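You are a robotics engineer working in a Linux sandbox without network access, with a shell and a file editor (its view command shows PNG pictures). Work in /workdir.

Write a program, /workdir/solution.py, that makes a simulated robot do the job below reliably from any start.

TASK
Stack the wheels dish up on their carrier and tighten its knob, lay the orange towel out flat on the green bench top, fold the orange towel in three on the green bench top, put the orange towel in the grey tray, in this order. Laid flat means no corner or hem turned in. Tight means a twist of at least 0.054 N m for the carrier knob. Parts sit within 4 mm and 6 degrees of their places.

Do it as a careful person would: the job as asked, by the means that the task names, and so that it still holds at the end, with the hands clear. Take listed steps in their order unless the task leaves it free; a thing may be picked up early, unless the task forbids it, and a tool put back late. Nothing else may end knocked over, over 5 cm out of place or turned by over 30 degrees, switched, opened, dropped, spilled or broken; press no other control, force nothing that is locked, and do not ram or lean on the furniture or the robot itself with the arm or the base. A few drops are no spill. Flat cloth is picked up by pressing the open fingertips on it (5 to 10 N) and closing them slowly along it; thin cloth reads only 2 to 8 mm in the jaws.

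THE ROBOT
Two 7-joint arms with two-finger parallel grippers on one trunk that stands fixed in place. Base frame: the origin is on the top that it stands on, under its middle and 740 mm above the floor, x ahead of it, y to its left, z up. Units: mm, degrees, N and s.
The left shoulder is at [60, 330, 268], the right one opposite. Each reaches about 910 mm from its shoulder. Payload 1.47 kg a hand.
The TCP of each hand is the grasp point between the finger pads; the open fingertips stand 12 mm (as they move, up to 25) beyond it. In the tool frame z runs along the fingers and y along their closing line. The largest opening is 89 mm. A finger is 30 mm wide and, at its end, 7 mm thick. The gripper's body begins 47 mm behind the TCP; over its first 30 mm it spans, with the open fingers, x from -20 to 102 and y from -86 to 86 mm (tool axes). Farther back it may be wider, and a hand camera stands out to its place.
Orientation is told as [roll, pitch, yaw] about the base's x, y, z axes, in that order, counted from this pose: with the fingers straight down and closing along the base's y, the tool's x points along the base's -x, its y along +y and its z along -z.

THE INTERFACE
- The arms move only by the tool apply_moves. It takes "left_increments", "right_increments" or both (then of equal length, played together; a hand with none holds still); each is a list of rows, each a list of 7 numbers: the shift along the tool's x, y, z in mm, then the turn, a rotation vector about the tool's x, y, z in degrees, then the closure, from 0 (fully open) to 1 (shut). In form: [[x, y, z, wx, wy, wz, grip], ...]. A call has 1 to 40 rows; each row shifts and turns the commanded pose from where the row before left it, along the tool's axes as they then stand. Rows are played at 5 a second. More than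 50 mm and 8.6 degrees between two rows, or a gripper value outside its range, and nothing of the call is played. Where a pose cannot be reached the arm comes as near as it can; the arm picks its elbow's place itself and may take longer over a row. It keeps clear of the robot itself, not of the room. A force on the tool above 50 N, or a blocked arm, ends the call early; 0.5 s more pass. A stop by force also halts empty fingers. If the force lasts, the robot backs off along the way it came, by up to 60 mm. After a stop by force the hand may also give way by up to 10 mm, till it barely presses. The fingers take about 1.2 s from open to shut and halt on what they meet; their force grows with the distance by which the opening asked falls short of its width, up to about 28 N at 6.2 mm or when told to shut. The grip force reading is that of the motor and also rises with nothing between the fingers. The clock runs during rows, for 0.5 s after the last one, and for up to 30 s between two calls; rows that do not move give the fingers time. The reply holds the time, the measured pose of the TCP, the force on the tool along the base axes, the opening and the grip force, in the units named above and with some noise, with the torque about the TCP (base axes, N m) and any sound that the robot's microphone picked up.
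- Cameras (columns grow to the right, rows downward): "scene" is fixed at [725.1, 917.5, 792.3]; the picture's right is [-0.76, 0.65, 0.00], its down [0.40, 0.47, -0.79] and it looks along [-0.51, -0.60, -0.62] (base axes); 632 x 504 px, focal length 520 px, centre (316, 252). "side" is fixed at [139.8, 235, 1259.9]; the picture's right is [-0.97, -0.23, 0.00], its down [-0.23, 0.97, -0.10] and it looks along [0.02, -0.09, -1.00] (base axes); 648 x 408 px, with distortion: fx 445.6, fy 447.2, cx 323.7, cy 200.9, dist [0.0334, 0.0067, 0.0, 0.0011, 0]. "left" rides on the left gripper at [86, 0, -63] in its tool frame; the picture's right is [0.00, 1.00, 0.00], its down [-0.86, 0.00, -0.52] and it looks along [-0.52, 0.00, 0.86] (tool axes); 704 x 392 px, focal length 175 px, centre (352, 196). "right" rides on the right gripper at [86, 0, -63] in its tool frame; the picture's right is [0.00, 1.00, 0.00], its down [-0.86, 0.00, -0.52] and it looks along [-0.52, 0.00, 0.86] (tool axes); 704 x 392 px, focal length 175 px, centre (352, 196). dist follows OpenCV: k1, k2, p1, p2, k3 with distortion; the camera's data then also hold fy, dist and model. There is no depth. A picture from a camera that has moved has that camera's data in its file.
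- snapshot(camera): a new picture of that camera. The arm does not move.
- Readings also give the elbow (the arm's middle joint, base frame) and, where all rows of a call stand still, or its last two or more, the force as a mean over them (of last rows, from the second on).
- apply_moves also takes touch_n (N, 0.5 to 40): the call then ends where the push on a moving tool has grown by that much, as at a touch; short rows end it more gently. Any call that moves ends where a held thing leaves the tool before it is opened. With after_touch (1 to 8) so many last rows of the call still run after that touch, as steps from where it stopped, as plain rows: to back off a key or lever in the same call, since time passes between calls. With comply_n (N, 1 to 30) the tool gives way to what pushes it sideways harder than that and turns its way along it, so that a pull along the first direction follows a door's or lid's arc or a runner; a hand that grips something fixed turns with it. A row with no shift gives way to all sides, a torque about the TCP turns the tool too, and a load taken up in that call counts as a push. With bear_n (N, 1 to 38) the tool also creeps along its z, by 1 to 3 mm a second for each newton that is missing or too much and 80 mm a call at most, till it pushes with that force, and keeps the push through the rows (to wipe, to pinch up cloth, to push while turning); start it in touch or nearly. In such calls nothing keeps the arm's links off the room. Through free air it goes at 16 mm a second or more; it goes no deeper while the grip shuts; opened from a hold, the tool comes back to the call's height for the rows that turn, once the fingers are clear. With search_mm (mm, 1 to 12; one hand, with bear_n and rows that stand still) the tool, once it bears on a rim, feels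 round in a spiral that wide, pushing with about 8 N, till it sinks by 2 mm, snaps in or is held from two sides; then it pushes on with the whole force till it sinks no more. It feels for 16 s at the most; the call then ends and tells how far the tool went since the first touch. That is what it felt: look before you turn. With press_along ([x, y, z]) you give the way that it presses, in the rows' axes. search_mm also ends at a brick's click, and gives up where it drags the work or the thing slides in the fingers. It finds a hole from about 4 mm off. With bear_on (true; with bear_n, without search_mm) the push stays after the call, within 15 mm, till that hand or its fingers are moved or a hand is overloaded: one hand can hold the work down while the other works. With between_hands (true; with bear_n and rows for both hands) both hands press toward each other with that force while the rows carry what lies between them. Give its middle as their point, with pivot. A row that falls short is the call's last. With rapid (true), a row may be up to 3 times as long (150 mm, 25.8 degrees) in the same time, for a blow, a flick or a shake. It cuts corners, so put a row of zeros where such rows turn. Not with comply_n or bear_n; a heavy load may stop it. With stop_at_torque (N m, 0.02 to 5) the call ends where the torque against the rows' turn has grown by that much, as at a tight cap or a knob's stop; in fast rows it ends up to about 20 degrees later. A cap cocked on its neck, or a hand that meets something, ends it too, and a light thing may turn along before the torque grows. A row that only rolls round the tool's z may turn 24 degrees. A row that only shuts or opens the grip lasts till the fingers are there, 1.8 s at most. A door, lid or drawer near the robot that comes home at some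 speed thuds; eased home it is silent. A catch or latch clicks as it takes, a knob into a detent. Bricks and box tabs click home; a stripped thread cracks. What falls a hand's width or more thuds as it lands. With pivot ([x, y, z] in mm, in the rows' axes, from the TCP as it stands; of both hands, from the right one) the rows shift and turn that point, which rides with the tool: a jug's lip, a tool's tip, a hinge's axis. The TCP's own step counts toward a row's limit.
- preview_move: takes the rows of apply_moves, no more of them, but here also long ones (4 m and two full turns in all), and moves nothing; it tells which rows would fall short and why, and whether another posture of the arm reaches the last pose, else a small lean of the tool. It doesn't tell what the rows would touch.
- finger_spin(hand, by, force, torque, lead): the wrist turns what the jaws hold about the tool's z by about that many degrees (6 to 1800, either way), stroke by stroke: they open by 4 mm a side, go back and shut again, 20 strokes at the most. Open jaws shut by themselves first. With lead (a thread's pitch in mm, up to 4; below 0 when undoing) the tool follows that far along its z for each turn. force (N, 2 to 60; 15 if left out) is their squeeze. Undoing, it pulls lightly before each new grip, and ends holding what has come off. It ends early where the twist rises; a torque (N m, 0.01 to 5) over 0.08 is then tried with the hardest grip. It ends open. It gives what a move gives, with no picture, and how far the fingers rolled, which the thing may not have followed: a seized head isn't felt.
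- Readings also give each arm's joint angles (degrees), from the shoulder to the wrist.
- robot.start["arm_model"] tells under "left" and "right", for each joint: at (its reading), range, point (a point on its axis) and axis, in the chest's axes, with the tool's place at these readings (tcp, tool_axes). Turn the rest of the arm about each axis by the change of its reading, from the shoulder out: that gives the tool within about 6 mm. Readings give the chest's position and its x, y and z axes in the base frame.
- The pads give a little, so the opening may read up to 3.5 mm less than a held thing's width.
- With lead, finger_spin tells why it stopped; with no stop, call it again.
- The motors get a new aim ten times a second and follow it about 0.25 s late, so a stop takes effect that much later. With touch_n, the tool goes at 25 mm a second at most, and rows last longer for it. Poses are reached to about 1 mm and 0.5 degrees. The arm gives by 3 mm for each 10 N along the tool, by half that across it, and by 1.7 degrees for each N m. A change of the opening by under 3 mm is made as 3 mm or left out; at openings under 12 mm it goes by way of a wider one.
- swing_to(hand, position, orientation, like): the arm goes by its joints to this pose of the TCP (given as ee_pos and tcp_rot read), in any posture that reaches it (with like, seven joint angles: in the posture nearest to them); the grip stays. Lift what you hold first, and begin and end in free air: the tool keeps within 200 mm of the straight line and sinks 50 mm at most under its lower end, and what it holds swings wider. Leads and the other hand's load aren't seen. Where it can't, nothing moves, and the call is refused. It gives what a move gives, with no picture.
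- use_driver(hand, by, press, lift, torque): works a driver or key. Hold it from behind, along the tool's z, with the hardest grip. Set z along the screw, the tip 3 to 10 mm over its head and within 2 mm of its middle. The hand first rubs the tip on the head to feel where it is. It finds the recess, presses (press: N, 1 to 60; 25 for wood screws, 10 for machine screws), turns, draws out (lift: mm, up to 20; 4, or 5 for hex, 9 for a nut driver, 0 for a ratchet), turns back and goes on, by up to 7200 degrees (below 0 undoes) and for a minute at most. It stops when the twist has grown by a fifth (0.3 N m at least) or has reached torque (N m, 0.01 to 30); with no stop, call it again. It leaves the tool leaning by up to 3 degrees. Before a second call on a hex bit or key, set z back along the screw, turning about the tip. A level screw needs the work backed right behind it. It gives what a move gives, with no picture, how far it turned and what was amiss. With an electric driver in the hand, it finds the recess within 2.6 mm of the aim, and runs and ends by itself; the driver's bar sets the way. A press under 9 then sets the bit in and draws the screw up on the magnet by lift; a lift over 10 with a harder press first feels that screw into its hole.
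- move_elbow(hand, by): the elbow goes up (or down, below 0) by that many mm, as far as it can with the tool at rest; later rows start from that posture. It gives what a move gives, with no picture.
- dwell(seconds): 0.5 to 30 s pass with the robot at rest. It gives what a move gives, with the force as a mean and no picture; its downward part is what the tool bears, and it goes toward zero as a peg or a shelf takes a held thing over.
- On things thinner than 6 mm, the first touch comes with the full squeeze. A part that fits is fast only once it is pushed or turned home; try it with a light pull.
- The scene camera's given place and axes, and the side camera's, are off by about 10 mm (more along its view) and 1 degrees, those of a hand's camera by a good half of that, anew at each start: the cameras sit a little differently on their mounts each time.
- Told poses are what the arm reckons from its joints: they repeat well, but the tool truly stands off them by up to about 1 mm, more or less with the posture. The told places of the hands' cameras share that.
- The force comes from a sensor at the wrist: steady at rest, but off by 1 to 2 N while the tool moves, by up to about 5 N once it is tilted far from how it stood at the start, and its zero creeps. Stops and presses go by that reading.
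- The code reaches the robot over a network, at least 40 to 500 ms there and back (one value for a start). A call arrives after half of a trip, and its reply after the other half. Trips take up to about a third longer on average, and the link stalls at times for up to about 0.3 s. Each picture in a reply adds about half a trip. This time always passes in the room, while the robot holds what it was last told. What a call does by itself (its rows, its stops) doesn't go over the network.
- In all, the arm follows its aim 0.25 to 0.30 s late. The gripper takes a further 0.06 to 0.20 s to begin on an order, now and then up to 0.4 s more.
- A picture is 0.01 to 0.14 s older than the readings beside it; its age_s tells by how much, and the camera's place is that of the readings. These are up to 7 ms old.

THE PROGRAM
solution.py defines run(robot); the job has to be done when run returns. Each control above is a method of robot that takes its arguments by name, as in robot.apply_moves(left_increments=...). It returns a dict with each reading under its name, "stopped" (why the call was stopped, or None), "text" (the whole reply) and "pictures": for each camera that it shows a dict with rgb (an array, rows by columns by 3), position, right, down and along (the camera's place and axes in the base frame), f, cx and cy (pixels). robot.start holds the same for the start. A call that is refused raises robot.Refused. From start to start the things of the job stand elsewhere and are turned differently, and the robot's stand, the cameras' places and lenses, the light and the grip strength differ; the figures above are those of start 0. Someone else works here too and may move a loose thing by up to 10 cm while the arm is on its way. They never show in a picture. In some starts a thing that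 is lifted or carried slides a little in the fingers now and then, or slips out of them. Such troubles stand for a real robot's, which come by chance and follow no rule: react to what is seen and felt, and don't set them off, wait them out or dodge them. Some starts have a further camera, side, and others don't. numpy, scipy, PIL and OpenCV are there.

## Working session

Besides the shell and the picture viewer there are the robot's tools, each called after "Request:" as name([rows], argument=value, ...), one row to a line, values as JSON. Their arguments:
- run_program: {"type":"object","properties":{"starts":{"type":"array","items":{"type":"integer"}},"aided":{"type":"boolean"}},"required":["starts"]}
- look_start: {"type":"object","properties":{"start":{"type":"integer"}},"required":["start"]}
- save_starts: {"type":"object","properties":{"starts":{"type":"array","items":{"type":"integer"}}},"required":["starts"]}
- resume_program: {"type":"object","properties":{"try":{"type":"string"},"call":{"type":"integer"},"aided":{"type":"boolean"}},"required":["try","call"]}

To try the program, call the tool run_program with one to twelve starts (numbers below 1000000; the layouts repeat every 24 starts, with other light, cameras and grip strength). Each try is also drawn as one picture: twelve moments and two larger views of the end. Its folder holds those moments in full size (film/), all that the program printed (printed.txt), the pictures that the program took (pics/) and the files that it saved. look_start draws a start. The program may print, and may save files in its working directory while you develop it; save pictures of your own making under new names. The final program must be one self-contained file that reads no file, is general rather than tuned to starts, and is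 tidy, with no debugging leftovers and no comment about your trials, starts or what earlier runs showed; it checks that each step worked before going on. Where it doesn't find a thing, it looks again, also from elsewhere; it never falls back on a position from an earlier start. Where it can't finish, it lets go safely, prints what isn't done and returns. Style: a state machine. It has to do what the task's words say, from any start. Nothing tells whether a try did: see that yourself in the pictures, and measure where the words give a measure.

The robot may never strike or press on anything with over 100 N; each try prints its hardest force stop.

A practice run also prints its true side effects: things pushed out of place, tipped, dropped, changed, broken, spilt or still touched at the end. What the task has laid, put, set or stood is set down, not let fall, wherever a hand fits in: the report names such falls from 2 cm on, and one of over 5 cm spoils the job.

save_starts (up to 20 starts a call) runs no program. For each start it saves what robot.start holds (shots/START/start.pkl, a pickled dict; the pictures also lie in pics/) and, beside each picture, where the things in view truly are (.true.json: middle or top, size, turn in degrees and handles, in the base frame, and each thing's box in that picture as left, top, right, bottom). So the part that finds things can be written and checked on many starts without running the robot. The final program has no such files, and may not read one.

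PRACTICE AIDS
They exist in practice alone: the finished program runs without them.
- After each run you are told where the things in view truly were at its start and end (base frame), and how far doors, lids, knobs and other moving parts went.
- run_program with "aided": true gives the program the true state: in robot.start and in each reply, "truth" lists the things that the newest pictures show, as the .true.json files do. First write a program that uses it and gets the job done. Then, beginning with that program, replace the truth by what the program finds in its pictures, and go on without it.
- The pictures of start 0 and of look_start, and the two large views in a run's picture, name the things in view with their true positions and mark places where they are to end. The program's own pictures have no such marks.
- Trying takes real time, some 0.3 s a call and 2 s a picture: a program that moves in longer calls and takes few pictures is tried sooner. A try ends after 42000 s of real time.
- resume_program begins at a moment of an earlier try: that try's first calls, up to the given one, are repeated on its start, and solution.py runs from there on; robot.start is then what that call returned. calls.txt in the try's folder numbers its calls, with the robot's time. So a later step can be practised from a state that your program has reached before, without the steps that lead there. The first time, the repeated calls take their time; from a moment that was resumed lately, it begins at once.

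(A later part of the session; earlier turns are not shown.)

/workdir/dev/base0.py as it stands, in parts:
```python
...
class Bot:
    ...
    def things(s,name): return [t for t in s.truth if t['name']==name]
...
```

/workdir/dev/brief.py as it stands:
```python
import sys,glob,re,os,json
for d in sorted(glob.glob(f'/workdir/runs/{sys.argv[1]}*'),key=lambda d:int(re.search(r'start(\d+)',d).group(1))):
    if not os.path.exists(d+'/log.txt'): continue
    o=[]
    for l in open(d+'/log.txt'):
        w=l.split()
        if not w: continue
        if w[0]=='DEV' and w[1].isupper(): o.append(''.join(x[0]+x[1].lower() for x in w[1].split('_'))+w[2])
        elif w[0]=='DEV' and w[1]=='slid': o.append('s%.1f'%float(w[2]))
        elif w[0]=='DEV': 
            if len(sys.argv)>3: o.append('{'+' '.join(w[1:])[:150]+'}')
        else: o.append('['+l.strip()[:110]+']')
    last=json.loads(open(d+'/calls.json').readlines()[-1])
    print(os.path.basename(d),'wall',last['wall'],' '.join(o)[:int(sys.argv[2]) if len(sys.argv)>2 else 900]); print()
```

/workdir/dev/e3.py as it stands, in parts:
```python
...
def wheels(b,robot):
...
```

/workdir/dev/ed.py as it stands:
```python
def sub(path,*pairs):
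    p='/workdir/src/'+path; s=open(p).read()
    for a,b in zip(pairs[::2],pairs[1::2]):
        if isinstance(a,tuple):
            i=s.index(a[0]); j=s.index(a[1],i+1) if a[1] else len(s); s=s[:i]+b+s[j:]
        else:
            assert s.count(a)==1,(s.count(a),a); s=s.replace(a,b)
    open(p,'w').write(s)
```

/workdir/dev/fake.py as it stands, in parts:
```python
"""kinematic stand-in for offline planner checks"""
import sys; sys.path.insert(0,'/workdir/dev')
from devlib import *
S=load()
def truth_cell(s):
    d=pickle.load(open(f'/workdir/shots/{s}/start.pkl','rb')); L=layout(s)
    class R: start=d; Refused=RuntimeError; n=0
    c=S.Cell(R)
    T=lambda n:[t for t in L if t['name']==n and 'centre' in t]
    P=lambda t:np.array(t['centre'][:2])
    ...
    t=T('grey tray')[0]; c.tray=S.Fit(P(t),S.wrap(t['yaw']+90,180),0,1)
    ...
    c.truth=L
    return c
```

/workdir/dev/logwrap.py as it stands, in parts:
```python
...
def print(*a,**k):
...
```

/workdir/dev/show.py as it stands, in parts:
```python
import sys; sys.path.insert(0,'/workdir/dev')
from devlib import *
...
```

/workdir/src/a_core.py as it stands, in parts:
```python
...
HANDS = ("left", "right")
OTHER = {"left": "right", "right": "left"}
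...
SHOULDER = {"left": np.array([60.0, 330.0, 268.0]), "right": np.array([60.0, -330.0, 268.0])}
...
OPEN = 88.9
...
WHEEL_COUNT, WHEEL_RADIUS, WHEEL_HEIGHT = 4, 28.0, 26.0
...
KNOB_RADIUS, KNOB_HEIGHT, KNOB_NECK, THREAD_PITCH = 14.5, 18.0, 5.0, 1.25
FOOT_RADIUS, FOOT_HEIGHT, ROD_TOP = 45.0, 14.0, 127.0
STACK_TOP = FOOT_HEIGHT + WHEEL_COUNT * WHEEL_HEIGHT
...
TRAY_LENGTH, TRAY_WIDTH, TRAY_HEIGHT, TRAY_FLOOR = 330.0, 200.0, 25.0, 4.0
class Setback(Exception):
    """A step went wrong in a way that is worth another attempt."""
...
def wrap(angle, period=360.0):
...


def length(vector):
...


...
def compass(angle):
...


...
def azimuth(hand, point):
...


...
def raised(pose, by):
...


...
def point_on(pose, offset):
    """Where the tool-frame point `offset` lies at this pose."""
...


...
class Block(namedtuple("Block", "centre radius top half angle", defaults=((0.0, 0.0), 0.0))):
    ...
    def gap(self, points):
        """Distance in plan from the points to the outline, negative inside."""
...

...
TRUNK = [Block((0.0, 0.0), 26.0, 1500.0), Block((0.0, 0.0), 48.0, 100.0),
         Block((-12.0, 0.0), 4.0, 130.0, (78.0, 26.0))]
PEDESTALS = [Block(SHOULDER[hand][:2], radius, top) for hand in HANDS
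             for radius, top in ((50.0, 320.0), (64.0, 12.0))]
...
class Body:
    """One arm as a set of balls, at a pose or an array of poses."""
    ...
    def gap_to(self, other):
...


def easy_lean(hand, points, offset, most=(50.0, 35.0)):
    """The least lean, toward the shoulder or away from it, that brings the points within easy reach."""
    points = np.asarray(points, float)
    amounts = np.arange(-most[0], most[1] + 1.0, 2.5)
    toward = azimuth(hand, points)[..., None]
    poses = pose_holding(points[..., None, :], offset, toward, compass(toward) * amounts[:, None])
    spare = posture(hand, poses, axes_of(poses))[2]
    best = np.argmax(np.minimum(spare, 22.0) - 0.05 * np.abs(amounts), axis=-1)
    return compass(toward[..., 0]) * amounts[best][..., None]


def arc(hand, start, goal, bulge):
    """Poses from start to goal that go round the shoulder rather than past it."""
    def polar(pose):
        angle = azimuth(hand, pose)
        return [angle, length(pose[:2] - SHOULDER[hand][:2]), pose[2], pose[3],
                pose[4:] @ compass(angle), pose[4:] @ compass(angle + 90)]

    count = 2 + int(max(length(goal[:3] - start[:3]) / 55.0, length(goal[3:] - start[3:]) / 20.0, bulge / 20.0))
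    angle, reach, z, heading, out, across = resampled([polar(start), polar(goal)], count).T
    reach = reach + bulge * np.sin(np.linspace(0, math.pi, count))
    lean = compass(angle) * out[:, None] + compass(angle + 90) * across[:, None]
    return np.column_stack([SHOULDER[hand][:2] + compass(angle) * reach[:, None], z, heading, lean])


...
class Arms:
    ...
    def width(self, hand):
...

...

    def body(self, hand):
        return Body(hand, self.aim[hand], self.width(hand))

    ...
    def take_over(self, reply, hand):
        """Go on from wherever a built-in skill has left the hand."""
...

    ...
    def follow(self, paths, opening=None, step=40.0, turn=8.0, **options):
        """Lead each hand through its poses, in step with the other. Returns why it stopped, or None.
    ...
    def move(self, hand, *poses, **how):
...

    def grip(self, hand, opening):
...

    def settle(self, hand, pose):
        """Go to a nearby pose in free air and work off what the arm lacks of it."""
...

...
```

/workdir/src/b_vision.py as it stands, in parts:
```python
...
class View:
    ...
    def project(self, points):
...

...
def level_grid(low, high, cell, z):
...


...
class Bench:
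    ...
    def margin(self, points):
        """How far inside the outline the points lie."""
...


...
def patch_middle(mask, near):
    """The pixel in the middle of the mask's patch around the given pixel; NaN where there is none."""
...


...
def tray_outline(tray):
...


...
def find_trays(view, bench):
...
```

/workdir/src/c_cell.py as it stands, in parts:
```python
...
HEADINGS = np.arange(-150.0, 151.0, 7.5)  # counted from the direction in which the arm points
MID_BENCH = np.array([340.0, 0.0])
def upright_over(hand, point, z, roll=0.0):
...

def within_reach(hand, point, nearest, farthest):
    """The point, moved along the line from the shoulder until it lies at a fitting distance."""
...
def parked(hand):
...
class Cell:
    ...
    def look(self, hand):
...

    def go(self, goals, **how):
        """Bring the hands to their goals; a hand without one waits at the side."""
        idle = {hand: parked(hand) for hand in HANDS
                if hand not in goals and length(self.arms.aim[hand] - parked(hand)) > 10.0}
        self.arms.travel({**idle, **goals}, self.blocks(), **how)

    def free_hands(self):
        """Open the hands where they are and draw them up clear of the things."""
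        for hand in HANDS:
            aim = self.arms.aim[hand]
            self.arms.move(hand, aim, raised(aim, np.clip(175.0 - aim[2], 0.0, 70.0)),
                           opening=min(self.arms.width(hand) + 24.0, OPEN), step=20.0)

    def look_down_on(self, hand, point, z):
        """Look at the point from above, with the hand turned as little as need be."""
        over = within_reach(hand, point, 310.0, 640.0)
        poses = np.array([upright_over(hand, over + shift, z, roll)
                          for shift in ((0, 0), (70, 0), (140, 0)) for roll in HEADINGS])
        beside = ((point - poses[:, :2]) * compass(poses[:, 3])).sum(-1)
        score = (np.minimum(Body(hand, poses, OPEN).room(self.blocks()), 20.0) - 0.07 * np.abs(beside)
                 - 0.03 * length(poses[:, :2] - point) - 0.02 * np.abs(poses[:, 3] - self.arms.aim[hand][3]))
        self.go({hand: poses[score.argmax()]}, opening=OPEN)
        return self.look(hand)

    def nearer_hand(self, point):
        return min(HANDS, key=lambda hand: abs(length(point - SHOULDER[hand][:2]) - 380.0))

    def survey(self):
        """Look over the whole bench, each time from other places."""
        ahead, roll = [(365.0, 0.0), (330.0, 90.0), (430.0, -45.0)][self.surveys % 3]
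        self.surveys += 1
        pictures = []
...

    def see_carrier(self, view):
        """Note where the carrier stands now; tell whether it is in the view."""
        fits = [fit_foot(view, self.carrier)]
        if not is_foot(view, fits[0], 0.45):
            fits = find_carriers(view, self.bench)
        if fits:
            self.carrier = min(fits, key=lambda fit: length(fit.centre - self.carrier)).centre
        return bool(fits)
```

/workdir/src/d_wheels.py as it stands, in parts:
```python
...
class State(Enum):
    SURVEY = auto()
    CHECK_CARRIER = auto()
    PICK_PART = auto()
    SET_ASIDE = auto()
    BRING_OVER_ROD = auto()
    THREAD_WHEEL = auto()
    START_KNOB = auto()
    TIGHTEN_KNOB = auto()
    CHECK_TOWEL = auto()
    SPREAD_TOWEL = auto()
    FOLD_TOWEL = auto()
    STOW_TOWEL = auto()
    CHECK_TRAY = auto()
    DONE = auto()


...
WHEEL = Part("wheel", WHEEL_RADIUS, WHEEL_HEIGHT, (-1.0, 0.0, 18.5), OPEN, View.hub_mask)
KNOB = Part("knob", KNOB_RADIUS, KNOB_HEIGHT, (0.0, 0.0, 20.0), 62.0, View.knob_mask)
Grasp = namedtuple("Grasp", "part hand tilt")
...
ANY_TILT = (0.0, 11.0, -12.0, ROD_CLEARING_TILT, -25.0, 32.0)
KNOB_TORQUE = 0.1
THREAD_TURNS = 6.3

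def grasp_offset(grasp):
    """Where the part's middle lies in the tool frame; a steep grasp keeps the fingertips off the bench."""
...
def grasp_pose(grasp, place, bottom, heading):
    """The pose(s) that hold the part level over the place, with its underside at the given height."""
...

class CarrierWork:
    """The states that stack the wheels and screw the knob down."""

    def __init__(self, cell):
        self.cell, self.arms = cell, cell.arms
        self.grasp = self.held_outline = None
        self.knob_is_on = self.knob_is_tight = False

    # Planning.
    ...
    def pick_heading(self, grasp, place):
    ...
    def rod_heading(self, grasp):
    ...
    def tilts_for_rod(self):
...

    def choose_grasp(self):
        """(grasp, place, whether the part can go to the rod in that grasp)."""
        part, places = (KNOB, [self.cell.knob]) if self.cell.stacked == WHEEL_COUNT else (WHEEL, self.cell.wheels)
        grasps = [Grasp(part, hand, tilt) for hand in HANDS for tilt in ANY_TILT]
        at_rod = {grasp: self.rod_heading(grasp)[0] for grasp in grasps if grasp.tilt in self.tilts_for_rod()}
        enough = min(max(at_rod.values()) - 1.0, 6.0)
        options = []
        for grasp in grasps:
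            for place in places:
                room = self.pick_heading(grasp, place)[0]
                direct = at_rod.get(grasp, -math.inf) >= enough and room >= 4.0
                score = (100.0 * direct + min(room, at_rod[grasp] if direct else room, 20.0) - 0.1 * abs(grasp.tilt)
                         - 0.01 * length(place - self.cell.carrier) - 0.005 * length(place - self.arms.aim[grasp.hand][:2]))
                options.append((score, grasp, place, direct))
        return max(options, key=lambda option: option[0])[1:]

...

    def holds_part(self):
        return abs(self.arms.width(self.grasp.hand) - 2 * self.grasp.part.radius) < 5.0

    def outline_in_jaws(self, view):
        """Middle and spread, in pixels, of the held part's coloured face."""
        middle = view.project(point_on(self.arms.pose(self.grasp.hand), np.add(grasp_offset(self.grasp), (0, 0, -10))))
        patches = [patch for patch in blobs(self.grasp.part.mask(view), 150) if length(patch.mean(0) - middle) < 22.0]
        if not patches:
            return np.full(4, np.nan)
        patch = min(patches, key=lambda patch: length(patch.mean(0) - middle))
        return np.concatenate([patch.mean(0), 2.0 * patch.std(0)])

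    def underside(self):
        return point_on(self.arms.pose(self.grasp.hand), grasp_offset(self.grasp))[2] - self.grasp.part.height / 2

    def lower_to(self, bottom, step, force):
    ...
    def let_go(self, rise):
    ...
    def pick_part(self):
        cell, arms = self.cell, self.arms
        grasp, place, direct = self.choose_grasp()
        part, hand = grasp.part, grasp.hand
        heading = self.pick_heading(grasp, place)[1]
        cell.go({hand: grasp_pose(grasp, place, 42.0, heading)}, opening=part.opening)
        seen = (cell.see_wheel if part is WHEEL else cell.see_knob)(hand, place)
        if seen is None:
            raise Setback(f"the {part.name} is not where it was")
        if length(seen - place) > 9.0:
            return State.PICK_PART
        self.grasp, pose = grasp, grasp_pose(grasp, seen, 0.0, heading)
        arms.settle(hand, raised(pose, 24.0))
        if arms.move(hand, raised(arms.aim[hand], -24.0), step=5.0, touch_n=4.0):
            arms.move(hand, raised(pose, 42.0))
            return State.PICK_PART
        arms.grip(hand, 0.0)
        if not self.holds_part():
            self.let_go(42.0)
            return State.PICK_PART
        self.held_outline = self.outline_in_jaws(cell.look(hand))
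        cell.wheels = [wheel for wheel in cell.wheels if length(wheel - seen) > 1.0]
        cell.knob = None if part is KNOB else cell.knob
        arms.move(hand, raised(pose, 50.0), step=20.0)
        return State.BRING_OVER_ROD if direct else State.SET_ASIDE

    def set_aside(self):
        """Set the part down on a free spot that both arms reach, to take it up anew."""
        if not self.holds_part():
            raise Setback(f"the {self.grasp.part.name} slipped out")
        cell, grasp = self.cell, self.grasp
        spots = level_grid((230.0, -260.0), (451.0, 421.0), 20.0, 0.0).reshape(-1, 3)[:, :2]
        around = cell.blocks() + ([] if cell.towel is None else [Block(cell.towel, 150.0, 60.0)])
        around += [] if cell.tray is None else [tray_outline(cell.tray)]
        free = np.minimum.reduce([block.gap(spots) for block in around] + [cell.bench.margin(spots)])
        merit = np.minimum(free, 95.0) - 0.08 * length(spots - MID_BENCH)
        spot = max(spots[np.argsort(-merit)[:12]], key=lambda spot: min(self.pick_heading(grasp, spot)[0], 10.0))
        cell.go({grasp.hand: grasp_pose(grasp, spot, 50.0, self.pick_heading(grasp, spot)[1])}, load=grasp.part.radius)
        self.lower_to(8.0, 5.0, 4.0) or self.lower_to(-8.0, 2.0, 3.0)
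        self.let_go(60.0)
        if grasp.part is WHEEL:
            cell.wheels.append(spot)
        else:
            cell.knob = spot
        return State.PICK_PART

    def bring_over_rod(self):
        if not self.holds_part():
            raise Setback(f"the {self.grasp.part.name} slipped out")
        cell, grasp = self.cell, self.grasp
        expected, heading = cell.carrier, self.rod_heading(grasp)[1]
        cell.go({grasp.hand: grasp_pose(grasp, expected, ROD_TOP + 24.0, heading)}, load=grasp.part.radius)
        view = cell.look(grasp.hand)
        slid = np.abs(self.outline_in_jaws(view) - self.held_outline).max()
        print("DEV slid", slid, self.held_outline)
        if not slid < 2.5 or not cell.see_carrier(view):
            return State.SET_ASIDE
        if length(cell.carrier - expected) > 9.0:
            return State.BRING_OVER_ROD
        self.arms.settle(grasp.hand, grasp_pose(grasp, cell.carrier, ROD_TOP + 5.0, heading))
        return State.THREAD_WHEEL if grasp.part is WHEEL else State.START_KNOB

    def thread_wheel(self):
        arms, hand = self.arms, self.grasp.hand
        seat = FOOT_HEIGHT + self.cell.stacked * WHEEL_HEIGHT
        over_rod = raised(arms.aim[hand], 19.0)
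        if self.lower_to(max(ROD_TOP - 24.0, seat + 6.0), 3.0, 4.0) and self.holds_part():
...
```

```bash
cd /workdir; cat > /tmp/ed1.py <<'E'
import sys; sys.path.insert(0,'/workdir/dev')
from ed import sub
sub('a_core.py', ('def easy_lean','def arc('), '',
'''    def body(self, hand):
''','''    def holds(self, hand):
        return self.opening[hand] == 0.0 and self.width(hand) > 0.6

    def body(self, hand):
''')
sub('c_cell.py',
('    def free_hands','    def nearer_hand'),'''    def free_hands(self):
        """Set down whatever the hands hold, open them and draw them up clear of the things."""
        arms = self.arms
        lowered = {hand: [raised(arms.aim[hand], min(30.0 - arms.aim[hand][2], 0.0))] for hand in HANDS if arms.holds(hand)}
        if lowered:
            arms.follow(lowered, step=5.0, touch_n=5.0)
        for hand in HANDS:
            aim = arms.aim[hand]
            arms.move(hand, aim, raised(aim, np.clip(175.0 - aim[2], 0.0, 70.0)),
                      opening=min(arms.width(hand) + 24.0, OPEN), step=20.0)

    def look_down_on(self, hand, point, z, long_way=None):
        """Look at the point from above; the picture's long side lies along `long_way` if that is given."""
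        over = within_reach(hand, point, 310.0, 640.0)
        poses = np.array([upright_over(hand, over + shift, z, roll)
                          for shift in ((0, 0), (70, 0), (140, 0)) for roll in HEADINGS])
        beside = ((point - poses[:, :2]) * compass(poses[:, 3])).sum(-1)
        score = (np.minimum(Body(hand, poses, OPEN).room(self.blocks()), 20.0) - 0.07 * np.abs(beside)
                 - 0.03 * length(poses[:, :2] - point) - 0.02 * np.abs(poses[:, 3] - self.arms.aim[hand][3]))
        if long_way is not None:
            score -= 0.1 * np.abs(wrap(poses[:, 3] - long_way - 90.0, 180.0))
        self.go({hand: poses[score.argmax()]}, opening=OPEN)
        return self.look(hand)

''',
'''    def see_carrier(self, view):''','''    def see_tray(self, view):
        """Note where the tray stands now; tell whether it is in the view."""
        fits = find_trays(view, self.bench)
        self.tray = fits[0] if fits else self.tray
        return bool(fits)

    def see_carrier(self, view):''',
'''    def go(self, goals, **how):''','''    def clearance(self, points):
        """How far the points lie from the bench's edge and from all that stands on it."""
        blocks = self.blocks() + TRUNK + PEDESTALS + ([] if self.tray is None else [tray_outline(self.tray)])
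        return np.minimum.reduce([block.gap(points) for block in blocks] + [self.bench.margin(points)])

    def floor(self, point):
        return TRAY_FLOOR if self.tray is not None and tray_outline(self.tray).gap(point) < 0.0 else 0.0

    def go(self, goals, **how):''')
sub('d_wheels.py',
'''    CHECK_TRAY = auto()
''','''    CHECK_TRAY = auto()
    FREE_HANDS = auto()
''',
'KNOB_TORQUE = 0.1\n','KNOB_TORQUE = 0.08\nKNOB_GRIP_LEVEL = STACK_TOP + 32.0  # keeps the fingertips off the top wheel\n',
'''        self.grasp = self.held_outline = None
''','''        self.grasp = self.picked_at = None
        self.attempts = Counter()  # of each grasp at each place, since the last part went on
''',
'''- 0.1 * abs(grasp.tilt)
                         - 0.01 * length(place - self.cell.carrier) - 0.005 * length(place - self.arms.aim[grasp.hand][:2]))''',
'''- 0.1 * abs(grasp.tilt)
                         - 0.01 * length(place - self.cell.carrier) - 0.005 * length(place - self.arms.aim[grasp.hand][:2])
                         - 60.0 * max(self.attempts[attempt_key(grasp, place)] - 1, 0))''',
'''class CarrierWork:''','''def attempt_key(grasp, place):
    return (grasp, *np.round(place / 40.0))


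class CarrierWork:''',
'''    def choose_grasp(self):
''','''    def choose_spot(self):
        """A free spot where the held part can be set down, and taken up again for the rod."""
        cell, part = self.cell, self.grasp.part
        onward = max((Grasp(part, hand, tilt) for hand in HANDS for tilt in self.tilts_for_rod()),
                     key=lambda grasp: self.rod_heading(grasp)[0])
        spots = level_grid((130.0, -260.0), (471.0, 521.0), 20.0, 0.0).reshape(-1, 3)[:, :2]
        free = cell.clearance(spots)
        if cell.towel is not None:
            free = np.minimum(free, length(spots - cell.towel) - 140.0)
        reach = np.maximum(*[np.abs(length(spots - SHOULDER[grasp.hand][:2]) - 450.0) for grasp in (self.grasp, onward)])
        merit = np.minimum(free, 85.0) - 0.03 * length(spots - MID_BENCH) - 0.5 * np.maximum(reach - 190.0, 0.0)
        return max(spots[np.argsort(-merit)[:15]],
                   key=lambda spot: min(self.pick_heading(self.grasp, spot)[0], self.pick_heading(onward, spot)[0], 10.0))

    def choose_grasp(self):
''',
('    def holds_part','    def underside'),'''    def holds_part(self):
        grasp = self.grasp
        return bool(grasp) and self.arms.holds(grasp.hand) and abs(self.arms.width(grasp.hand) - 2 * grasp.part.radius) < 5.0

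    def place_in_jaws(self, view):
        """The pixel in the middle of the held part's coloured face."""
        face = point_on(self.arms.pose(self.grasp.hand), np.add(grasp_offset(self.grasp), (0, 0, -10)))
        return patch_middle(self.grasp.part.mask(view), view.project(face))

''',
'''        heading = self.pick_heading(grasp, place)[1]
        cell.go(''','''        heading = self.pick_heading(grasp, place)[1]
        self.attempts[attempt_key(grasp, place)] += 1
        cell.go(''',
'self.held_outline = self.outline_in_jaws(cell.look(hand))','self.picked_at = self.place_in_jaws(cell.look(hand))',
('    def set_aside',None),'''    def set_aside(self):
        """Set the part down, to take it up anew."""
        if not self.holds_part():
            raise Setback(f"the {self.grasp.part.name} slipped out")
        cell, grasp, spot = self.cell, self.grasp, self.choose_spot()
        cell.go({grasp.hand: grasp_pose(grasp, spot, 45.0, self.pick_heading(grasp, spot)[1])}, load=grasp.part.radius)
        self.lower_to(12.0, 5.0, 6.0)
        self.lower_to(-8.0, 2.0, 3.0)
        self.let_go(60.0)
        if grasp.part is WHEEL:
            cell.wheels.append(spot)
        else:
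            cell.knob = spot
        return State.CHECK_CARRIER

    def bring_over_rod(self):
        if not self.holds_part():
            raise Setback(f"the {self.grasp.part.name} slipped out")
        cell, grasp = self.cell, self.grasp
        expected, heading = cell.carrier, self.rod_heading(grasp)[1]
        cell.go({grasp.hand: grasp_pose(grasp, expected, ROD_TOP + 24.0, heading)}, load=grasp.part.radius)
        view = cell.look(grasp.hand)
        slid = length(self.place_in_jaws(view) - self.picked_at)
        print("DEV slid", slid, self.picked_at)
        if slid > 3.0 + 0.5 * len(self.attempts) ** 1.5 or not cell.see_carrier(view):
            return State.SET_ASIDE
        if length(cell.carrier - expected) > 9.0:
            return State.BRING_OVER_ROD
        self.arms.settle(grasp.hand, grasp_pose(grasp, cell.carrier, ROD_TOP + 5.0, heading))
        return State.THREAD_WHEEL if grasp.part is WHEEL else State.START_KNOB

    def thread_wheel(self):
        arms, hand = self.arms, self.grasp.hand
        seat = FOOT_HEIGHT + self.cell.stacked * WHEEL_HEIGHT
        over_rod = arms.aim[hand][2] + 19.0
        if self.lower_to(max(ROD_TOP - 24.0, seat + 6.0), 3.0, 4.0) and self.holds_part():
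            arms.move(hand, *[arms.aim[hand]] * 5, bear_n=8.0, search_mm=5.0)
        for force in (10.0, 14.0, 18.0, 22.0):
            if self.holds_part() and self.underside() > seat + 7.0:
                self.lower_to(seat + 4.0, 5.0, force)
        if self.holds_part() and self.underside() > seat + 1.0:
            self.lower_to(seat - 2.0, 1.5, 4.0)
        if not self.holds_part():
            self.let_go(over_rod - arms.aim[hand][2])
            raise Setback("the wheel slipped out")
        if self.underside() > seat + 12.0:
            arms.move(hand, raised(arms.aim[hand], over_rod - arms.aim[hand][2]), step=10.0)
            return State.SET_ASIDE
        self.let_go(over_rod - arms.aim[hand][2])
        self.attempts.clear()
        return State.CHECK_CARRIER

    def start_knob(self):
        """Set the knob on the rod and run it most of the way down, in long strokes of the wrist."""
        arms, hand = self.arms, self.grasp.hand
        last, first = self.stroke_range(hand, arms.aim[hand])
        self.roll_to(first, arms.aim[hand][2])
        touched = self.lower_to(ROD_TOP - 8.0, 1.5, 3.0)
        if not self.holds_part():
            raise Setback("the knob slipped out")
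        if not touched:
            arms.move(hand, raised(arms.aim[hand], 32.0))
            return State.SET_ASIDE
        to_turn = 360.0 * (THREAD_TURNS - 0.5)
        while True:
            stroke = min(first - last, to_turn)
            to_turn -= stroke
            stopped = self.roll_to(first - stroke, arms.aim[hand][2] - THREAD_PITCH * stroke / 360.0,
                                   stop_at_torque=2.0 * KNOB_TORQUE)
            arms.grip(hand, 2 * KNOB_RADIUS + 15.0)
            if stopped or to_turn < 1.0:
                return State.TIGHTEN_KNOB
            self.roll_to(first, max(arms.aim[hand][2], KNOB_GRIP_LEVEL))
            arms.grip(hand, 0.0)
            if not self.holds_part():
                self.let_go(40.0)
                raise Setback("the knob came off the rod")

    def tighten_knob(self):
        cell, arms = self.cell, self.arms
        self.grasp = self.grasp if self.grasp and self.grasp.part is KNOB else max(
            (Grasp(KNOB, hand, 0.0) for hand in HANDS), key=lambda grasp: self.rod_heading(grasp)[0])
        hand = self.grasp.hand
        if length(arms.aim[hand][:2] - cell.carrier) > 4.0 or self.underside() > ROD_TOP + 10.0:
            over = grasp_pose(self.grasp, cell.carrier, ROD_TOP + 30.0, self.rod_heading(self.grasp)[1])
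            cell.go({hand: over}, opening=KNOB.opening)
            arms.settle(hand, over)
            self.lower_to(STACK_TOP + 3.0, 5.0, 4.0)
        self.roll_to(np.mean(self.stroke_range(hand, arms.aim[hand])), KNOB_GRIP_LEVEL)
        reply = cell.robot.finger_spin(hand=hand, by=900, force=15, torque=KNOB_TORQUE, lead=THREAD_PITCH)
        arms.take_over(reply, hand)
        self.knob_is_tight = "twist" in (reply["stopped"] or "")
        self.let_go(40.0)
        return State.CHECK_CARRIER

    def stroke_range(self, hand, pose):
        """The least and greatest heading to which the upright hand can roll freely at this pose."""
        turns = np.arange(-360.0, 361.0, 6.0)
        poses = np.tile(pose, (len(turns), 1))
        poses[:, 3] += turns
        room = Body(hand, poses, 2 * KNOB_RADIUS + 15.0).room(self.cell.blocks(but=self.cell.carrier))
        barred = turns[room < min(room[len(turns) // 2] - 2.0, 8.0)]
        return pose[3] + barred[barred < 0].max() + 6.0, pose[3] + barred[barred > 0].min() - 6.0

    def roll_to(self, heading, z, **options):
        pose = self.arms.aim[self.grasp.hand].copy()
        pose[2:4] = z, heading
        return self.arms.move(self.grasp.hand, pose, turn=23.0, rapid=True, **options)
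''')
E
python3 /tmp/ed1.py && python3 tmp/p1.py
```

```text
0: | l 22   34  30 | l 22   32  74 | l  0   28  59 | l 11   56  89 | l  0   73  59 stroke 306 0.5
1: | l 22   28  48 | l 22   30  74 | l  0   76  77 | l 11   21 110 | l 32 RELAY  16 123 0.5
2: | l 22   34  48 | l 22   34  74 | l 11   30 121 | r 22   29  91 | r  0   25  89 stroke 306 0.5
3: | l 22   26  33 | l 22   34  31 | l  0   67  50 | l  0   76  53 | r  0   13  38 stroke 312 0.5
4: | r 22   34  24 | r 22   34  74 | r  0   42  75 | r 22   19 126 | r  0   73 119 stroke 306 0.4
5: | l 22   24  48 | l 22   22  44 route 4 -1 | l 11   25 122 | l 22   34 126 | l 32 RELAY  16 134 0.4
6: | r 22   24  34 | r 22   31  74 | r  0   62  68 | r  0   73  68 | r  0   73  68 stroke 312 0.3
7: | l 22   34  48 | l 22   26  74 route 4 -0 | l  0   70 111 | l  0   33 111 | l  0   73 111 stroke 312 0.4
8: | l 22   34  48 | l 22   33  74 | l 22   26 100 route 14 -0 | l 22   23 120 | r  0   30  13 stroke 312 0.4
9: | l 22   26  48 | l 22   34  74 | l  0   75  32 | l  0   76  32 | l  0   70  32 stroke 306 0.3
10: | l 22   26  24 | l 22   34  49 | l 11   22 122 | l 22   22  98 | l  0   73  87 stroke 312 0.3
11: | l 22   34  48 | l 22   32  62 | l  0   28  71 | l  0   49  71 | l  0   73  71 stroke 306 0.4
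12: | r 22   34  26 | r 22   28  33 | r 22   31  27 | r 22   32  24 | l  0   60  -9 stroke 6 0.3
13: | l 22   34  48 | l 22   34  74 | l  0   27  82 | l 11   25 127 | l  0   71 154 stroke 306 0.4
14: | l 22   28  48 | l 22   25  59 | l  0   76  47 | l 22   13  59 | l  0   73  46 stroke 306 0.4
15: | l 22   26  48 | l 22   34  74 | l 11   32 106 | r 22   26  26 | r  0   73  69 stroke 306 0.4
16: | l 22   30  32 route 25 -0 | l 22   30  55 | l  0   27  74 | l 11   25 119 | l  0   30  82 stroke 312 0.4
17: | l 22   30  33 | l 22   34  33 | l 11   46  28 | l 22   19  33 | r  0    5  44 route -7 1 stroke 222 0.4
18: | l 22   22  27 | l 22   34  27 | l 22   34  27 | l 22   34  27 | l 22 RELAY  20  28 0.3
19: | l 22   34  48 | l 22   31  59 | l  0   69  42 | r 22   25  58 | r  0   26  86 stroke 306 0.4
```

```bash
cd /workdir; python3 - <<'E'
import sys; sys.path.insert(0,'dev')
from fake import *
c=truth_cell(12); c.stacked=4; c.wheels=[]; c.knob=None
for h in S.HANDS:
    g=S.Grasp(S.KNOB,h,0.); hd=S.azimuth(h,c.carrier)+S.HEADINGS
    B=S.Body(h,S.grasp_pose(g,c.carrier,122,hd),44); print(h,hd[[0,-1]],B.room(c.blocks(but=c.carrier)).round(0),B.spare[0])
    print(B.gap_to(S.Body(S.OTHER[h],S.parked(S.OTHER[h]),89)).round(0))
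E
python3 dev/brief.py 005_start12 3000 | tail -c 900
```

```text
left [-235.3   64.7] [ -5.  -5.  -5.  -5.  -5.  -5.  -5.  -5.  -5.  -5.  -5.  -5. -12. -20. -28. -34. -38. -39. -38. -35. -29. -22. -14.  -5.  -5.  -5.  -5.  -5.  -5.  -5.  -5.  -5.  -5.  -5.  -5.  -8. -13. -17. -21.
 -24. -25.] 165.11840012511743
[  5.   4.   2.   1.  -0.  -1.  -0.   0.   1.   3.   5.  -2. -13. -23. -32. -39. -44. -46. -45. -40. -34. -25. -15.  -4.   6.   4.   2.   1.  -0.  -1.  -0.   0.   1.   3.   5.   1.  -5.  -9. -13.
 -16. -18.]
right [-76.8 223.2] [-38. -38. -38. -38. -38. -38. -38. -38. -38. -38. -38. -38. -38. -38. -38. -38. -38. -38. -38. -38. -38. -38. -38. -38. -38. -38. -38. -38. -38. -38. -38. -38. -38. -38. -38. -38. -38. -38. -38.
 -38. -38.] -37.63221373896556
[353. 354. 356. 359. 363. 368. 373. 371. 370. 369. 368. 368. 368. 369. 370. 363. 352. 342. 334. 326. 320. 315. 313. 312. 313. 316. 321. 328. 336. 345. 355. 366. 370. 369. 368. 368. 368. 369. 370.
 372. 372.]
07 s0.9 SeAs209 PiPa213 BrOvRo222 s2.9 SeAs224 PiPa228 BrOvRo237 s2.5 ThWh242 SeAs246 PiPa250 BrOvRo259 s0.6 ThWh264 SeAs268 PiPa272 BrOvRo281 s1.3 ThWh286 SeAs290 PiPa294 BrOvRo303 s0.8 ThWh306 SeAs310 PiPa314 BrOvRo321 s0.9 ThWh324 SeAs328 PiPa332 BrOvRo339 s0.9 ThWh343 SeAs347 PiPa351 BrOvRo360 s1.0 ThWh365 SeAs369 PiPa373 BrOvRo380 s0.7 ThWh384 SeAs388 PiPa392 BrOvRo401 s0.8 ThWh405 SeAs409 PiPa413 BrOvRo420 s1.2 ThWh423 SeAs427 [SET_ASIDE: stopped in row 8 (left hand): the arm was blocked; the commanded pose is now the measured one] Su430 [SURVEY: stopped in row 2 (left hand): the arm was blocked (upper arm on something outside); the commanded pose] Su433 ChCa439 PiPa441 BrOvRo448 [BRING_OVER_ROD: stopped in row 6 (left hand): the arm was blocked; the commanded pose is now the measured one] Su451 ChCa457 PiPa459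 BrOvRo468 s0.3 ThWh473 SeAs477 PiPa481 BrOvRo490 s0.3 ThWh495 SeAs499
```

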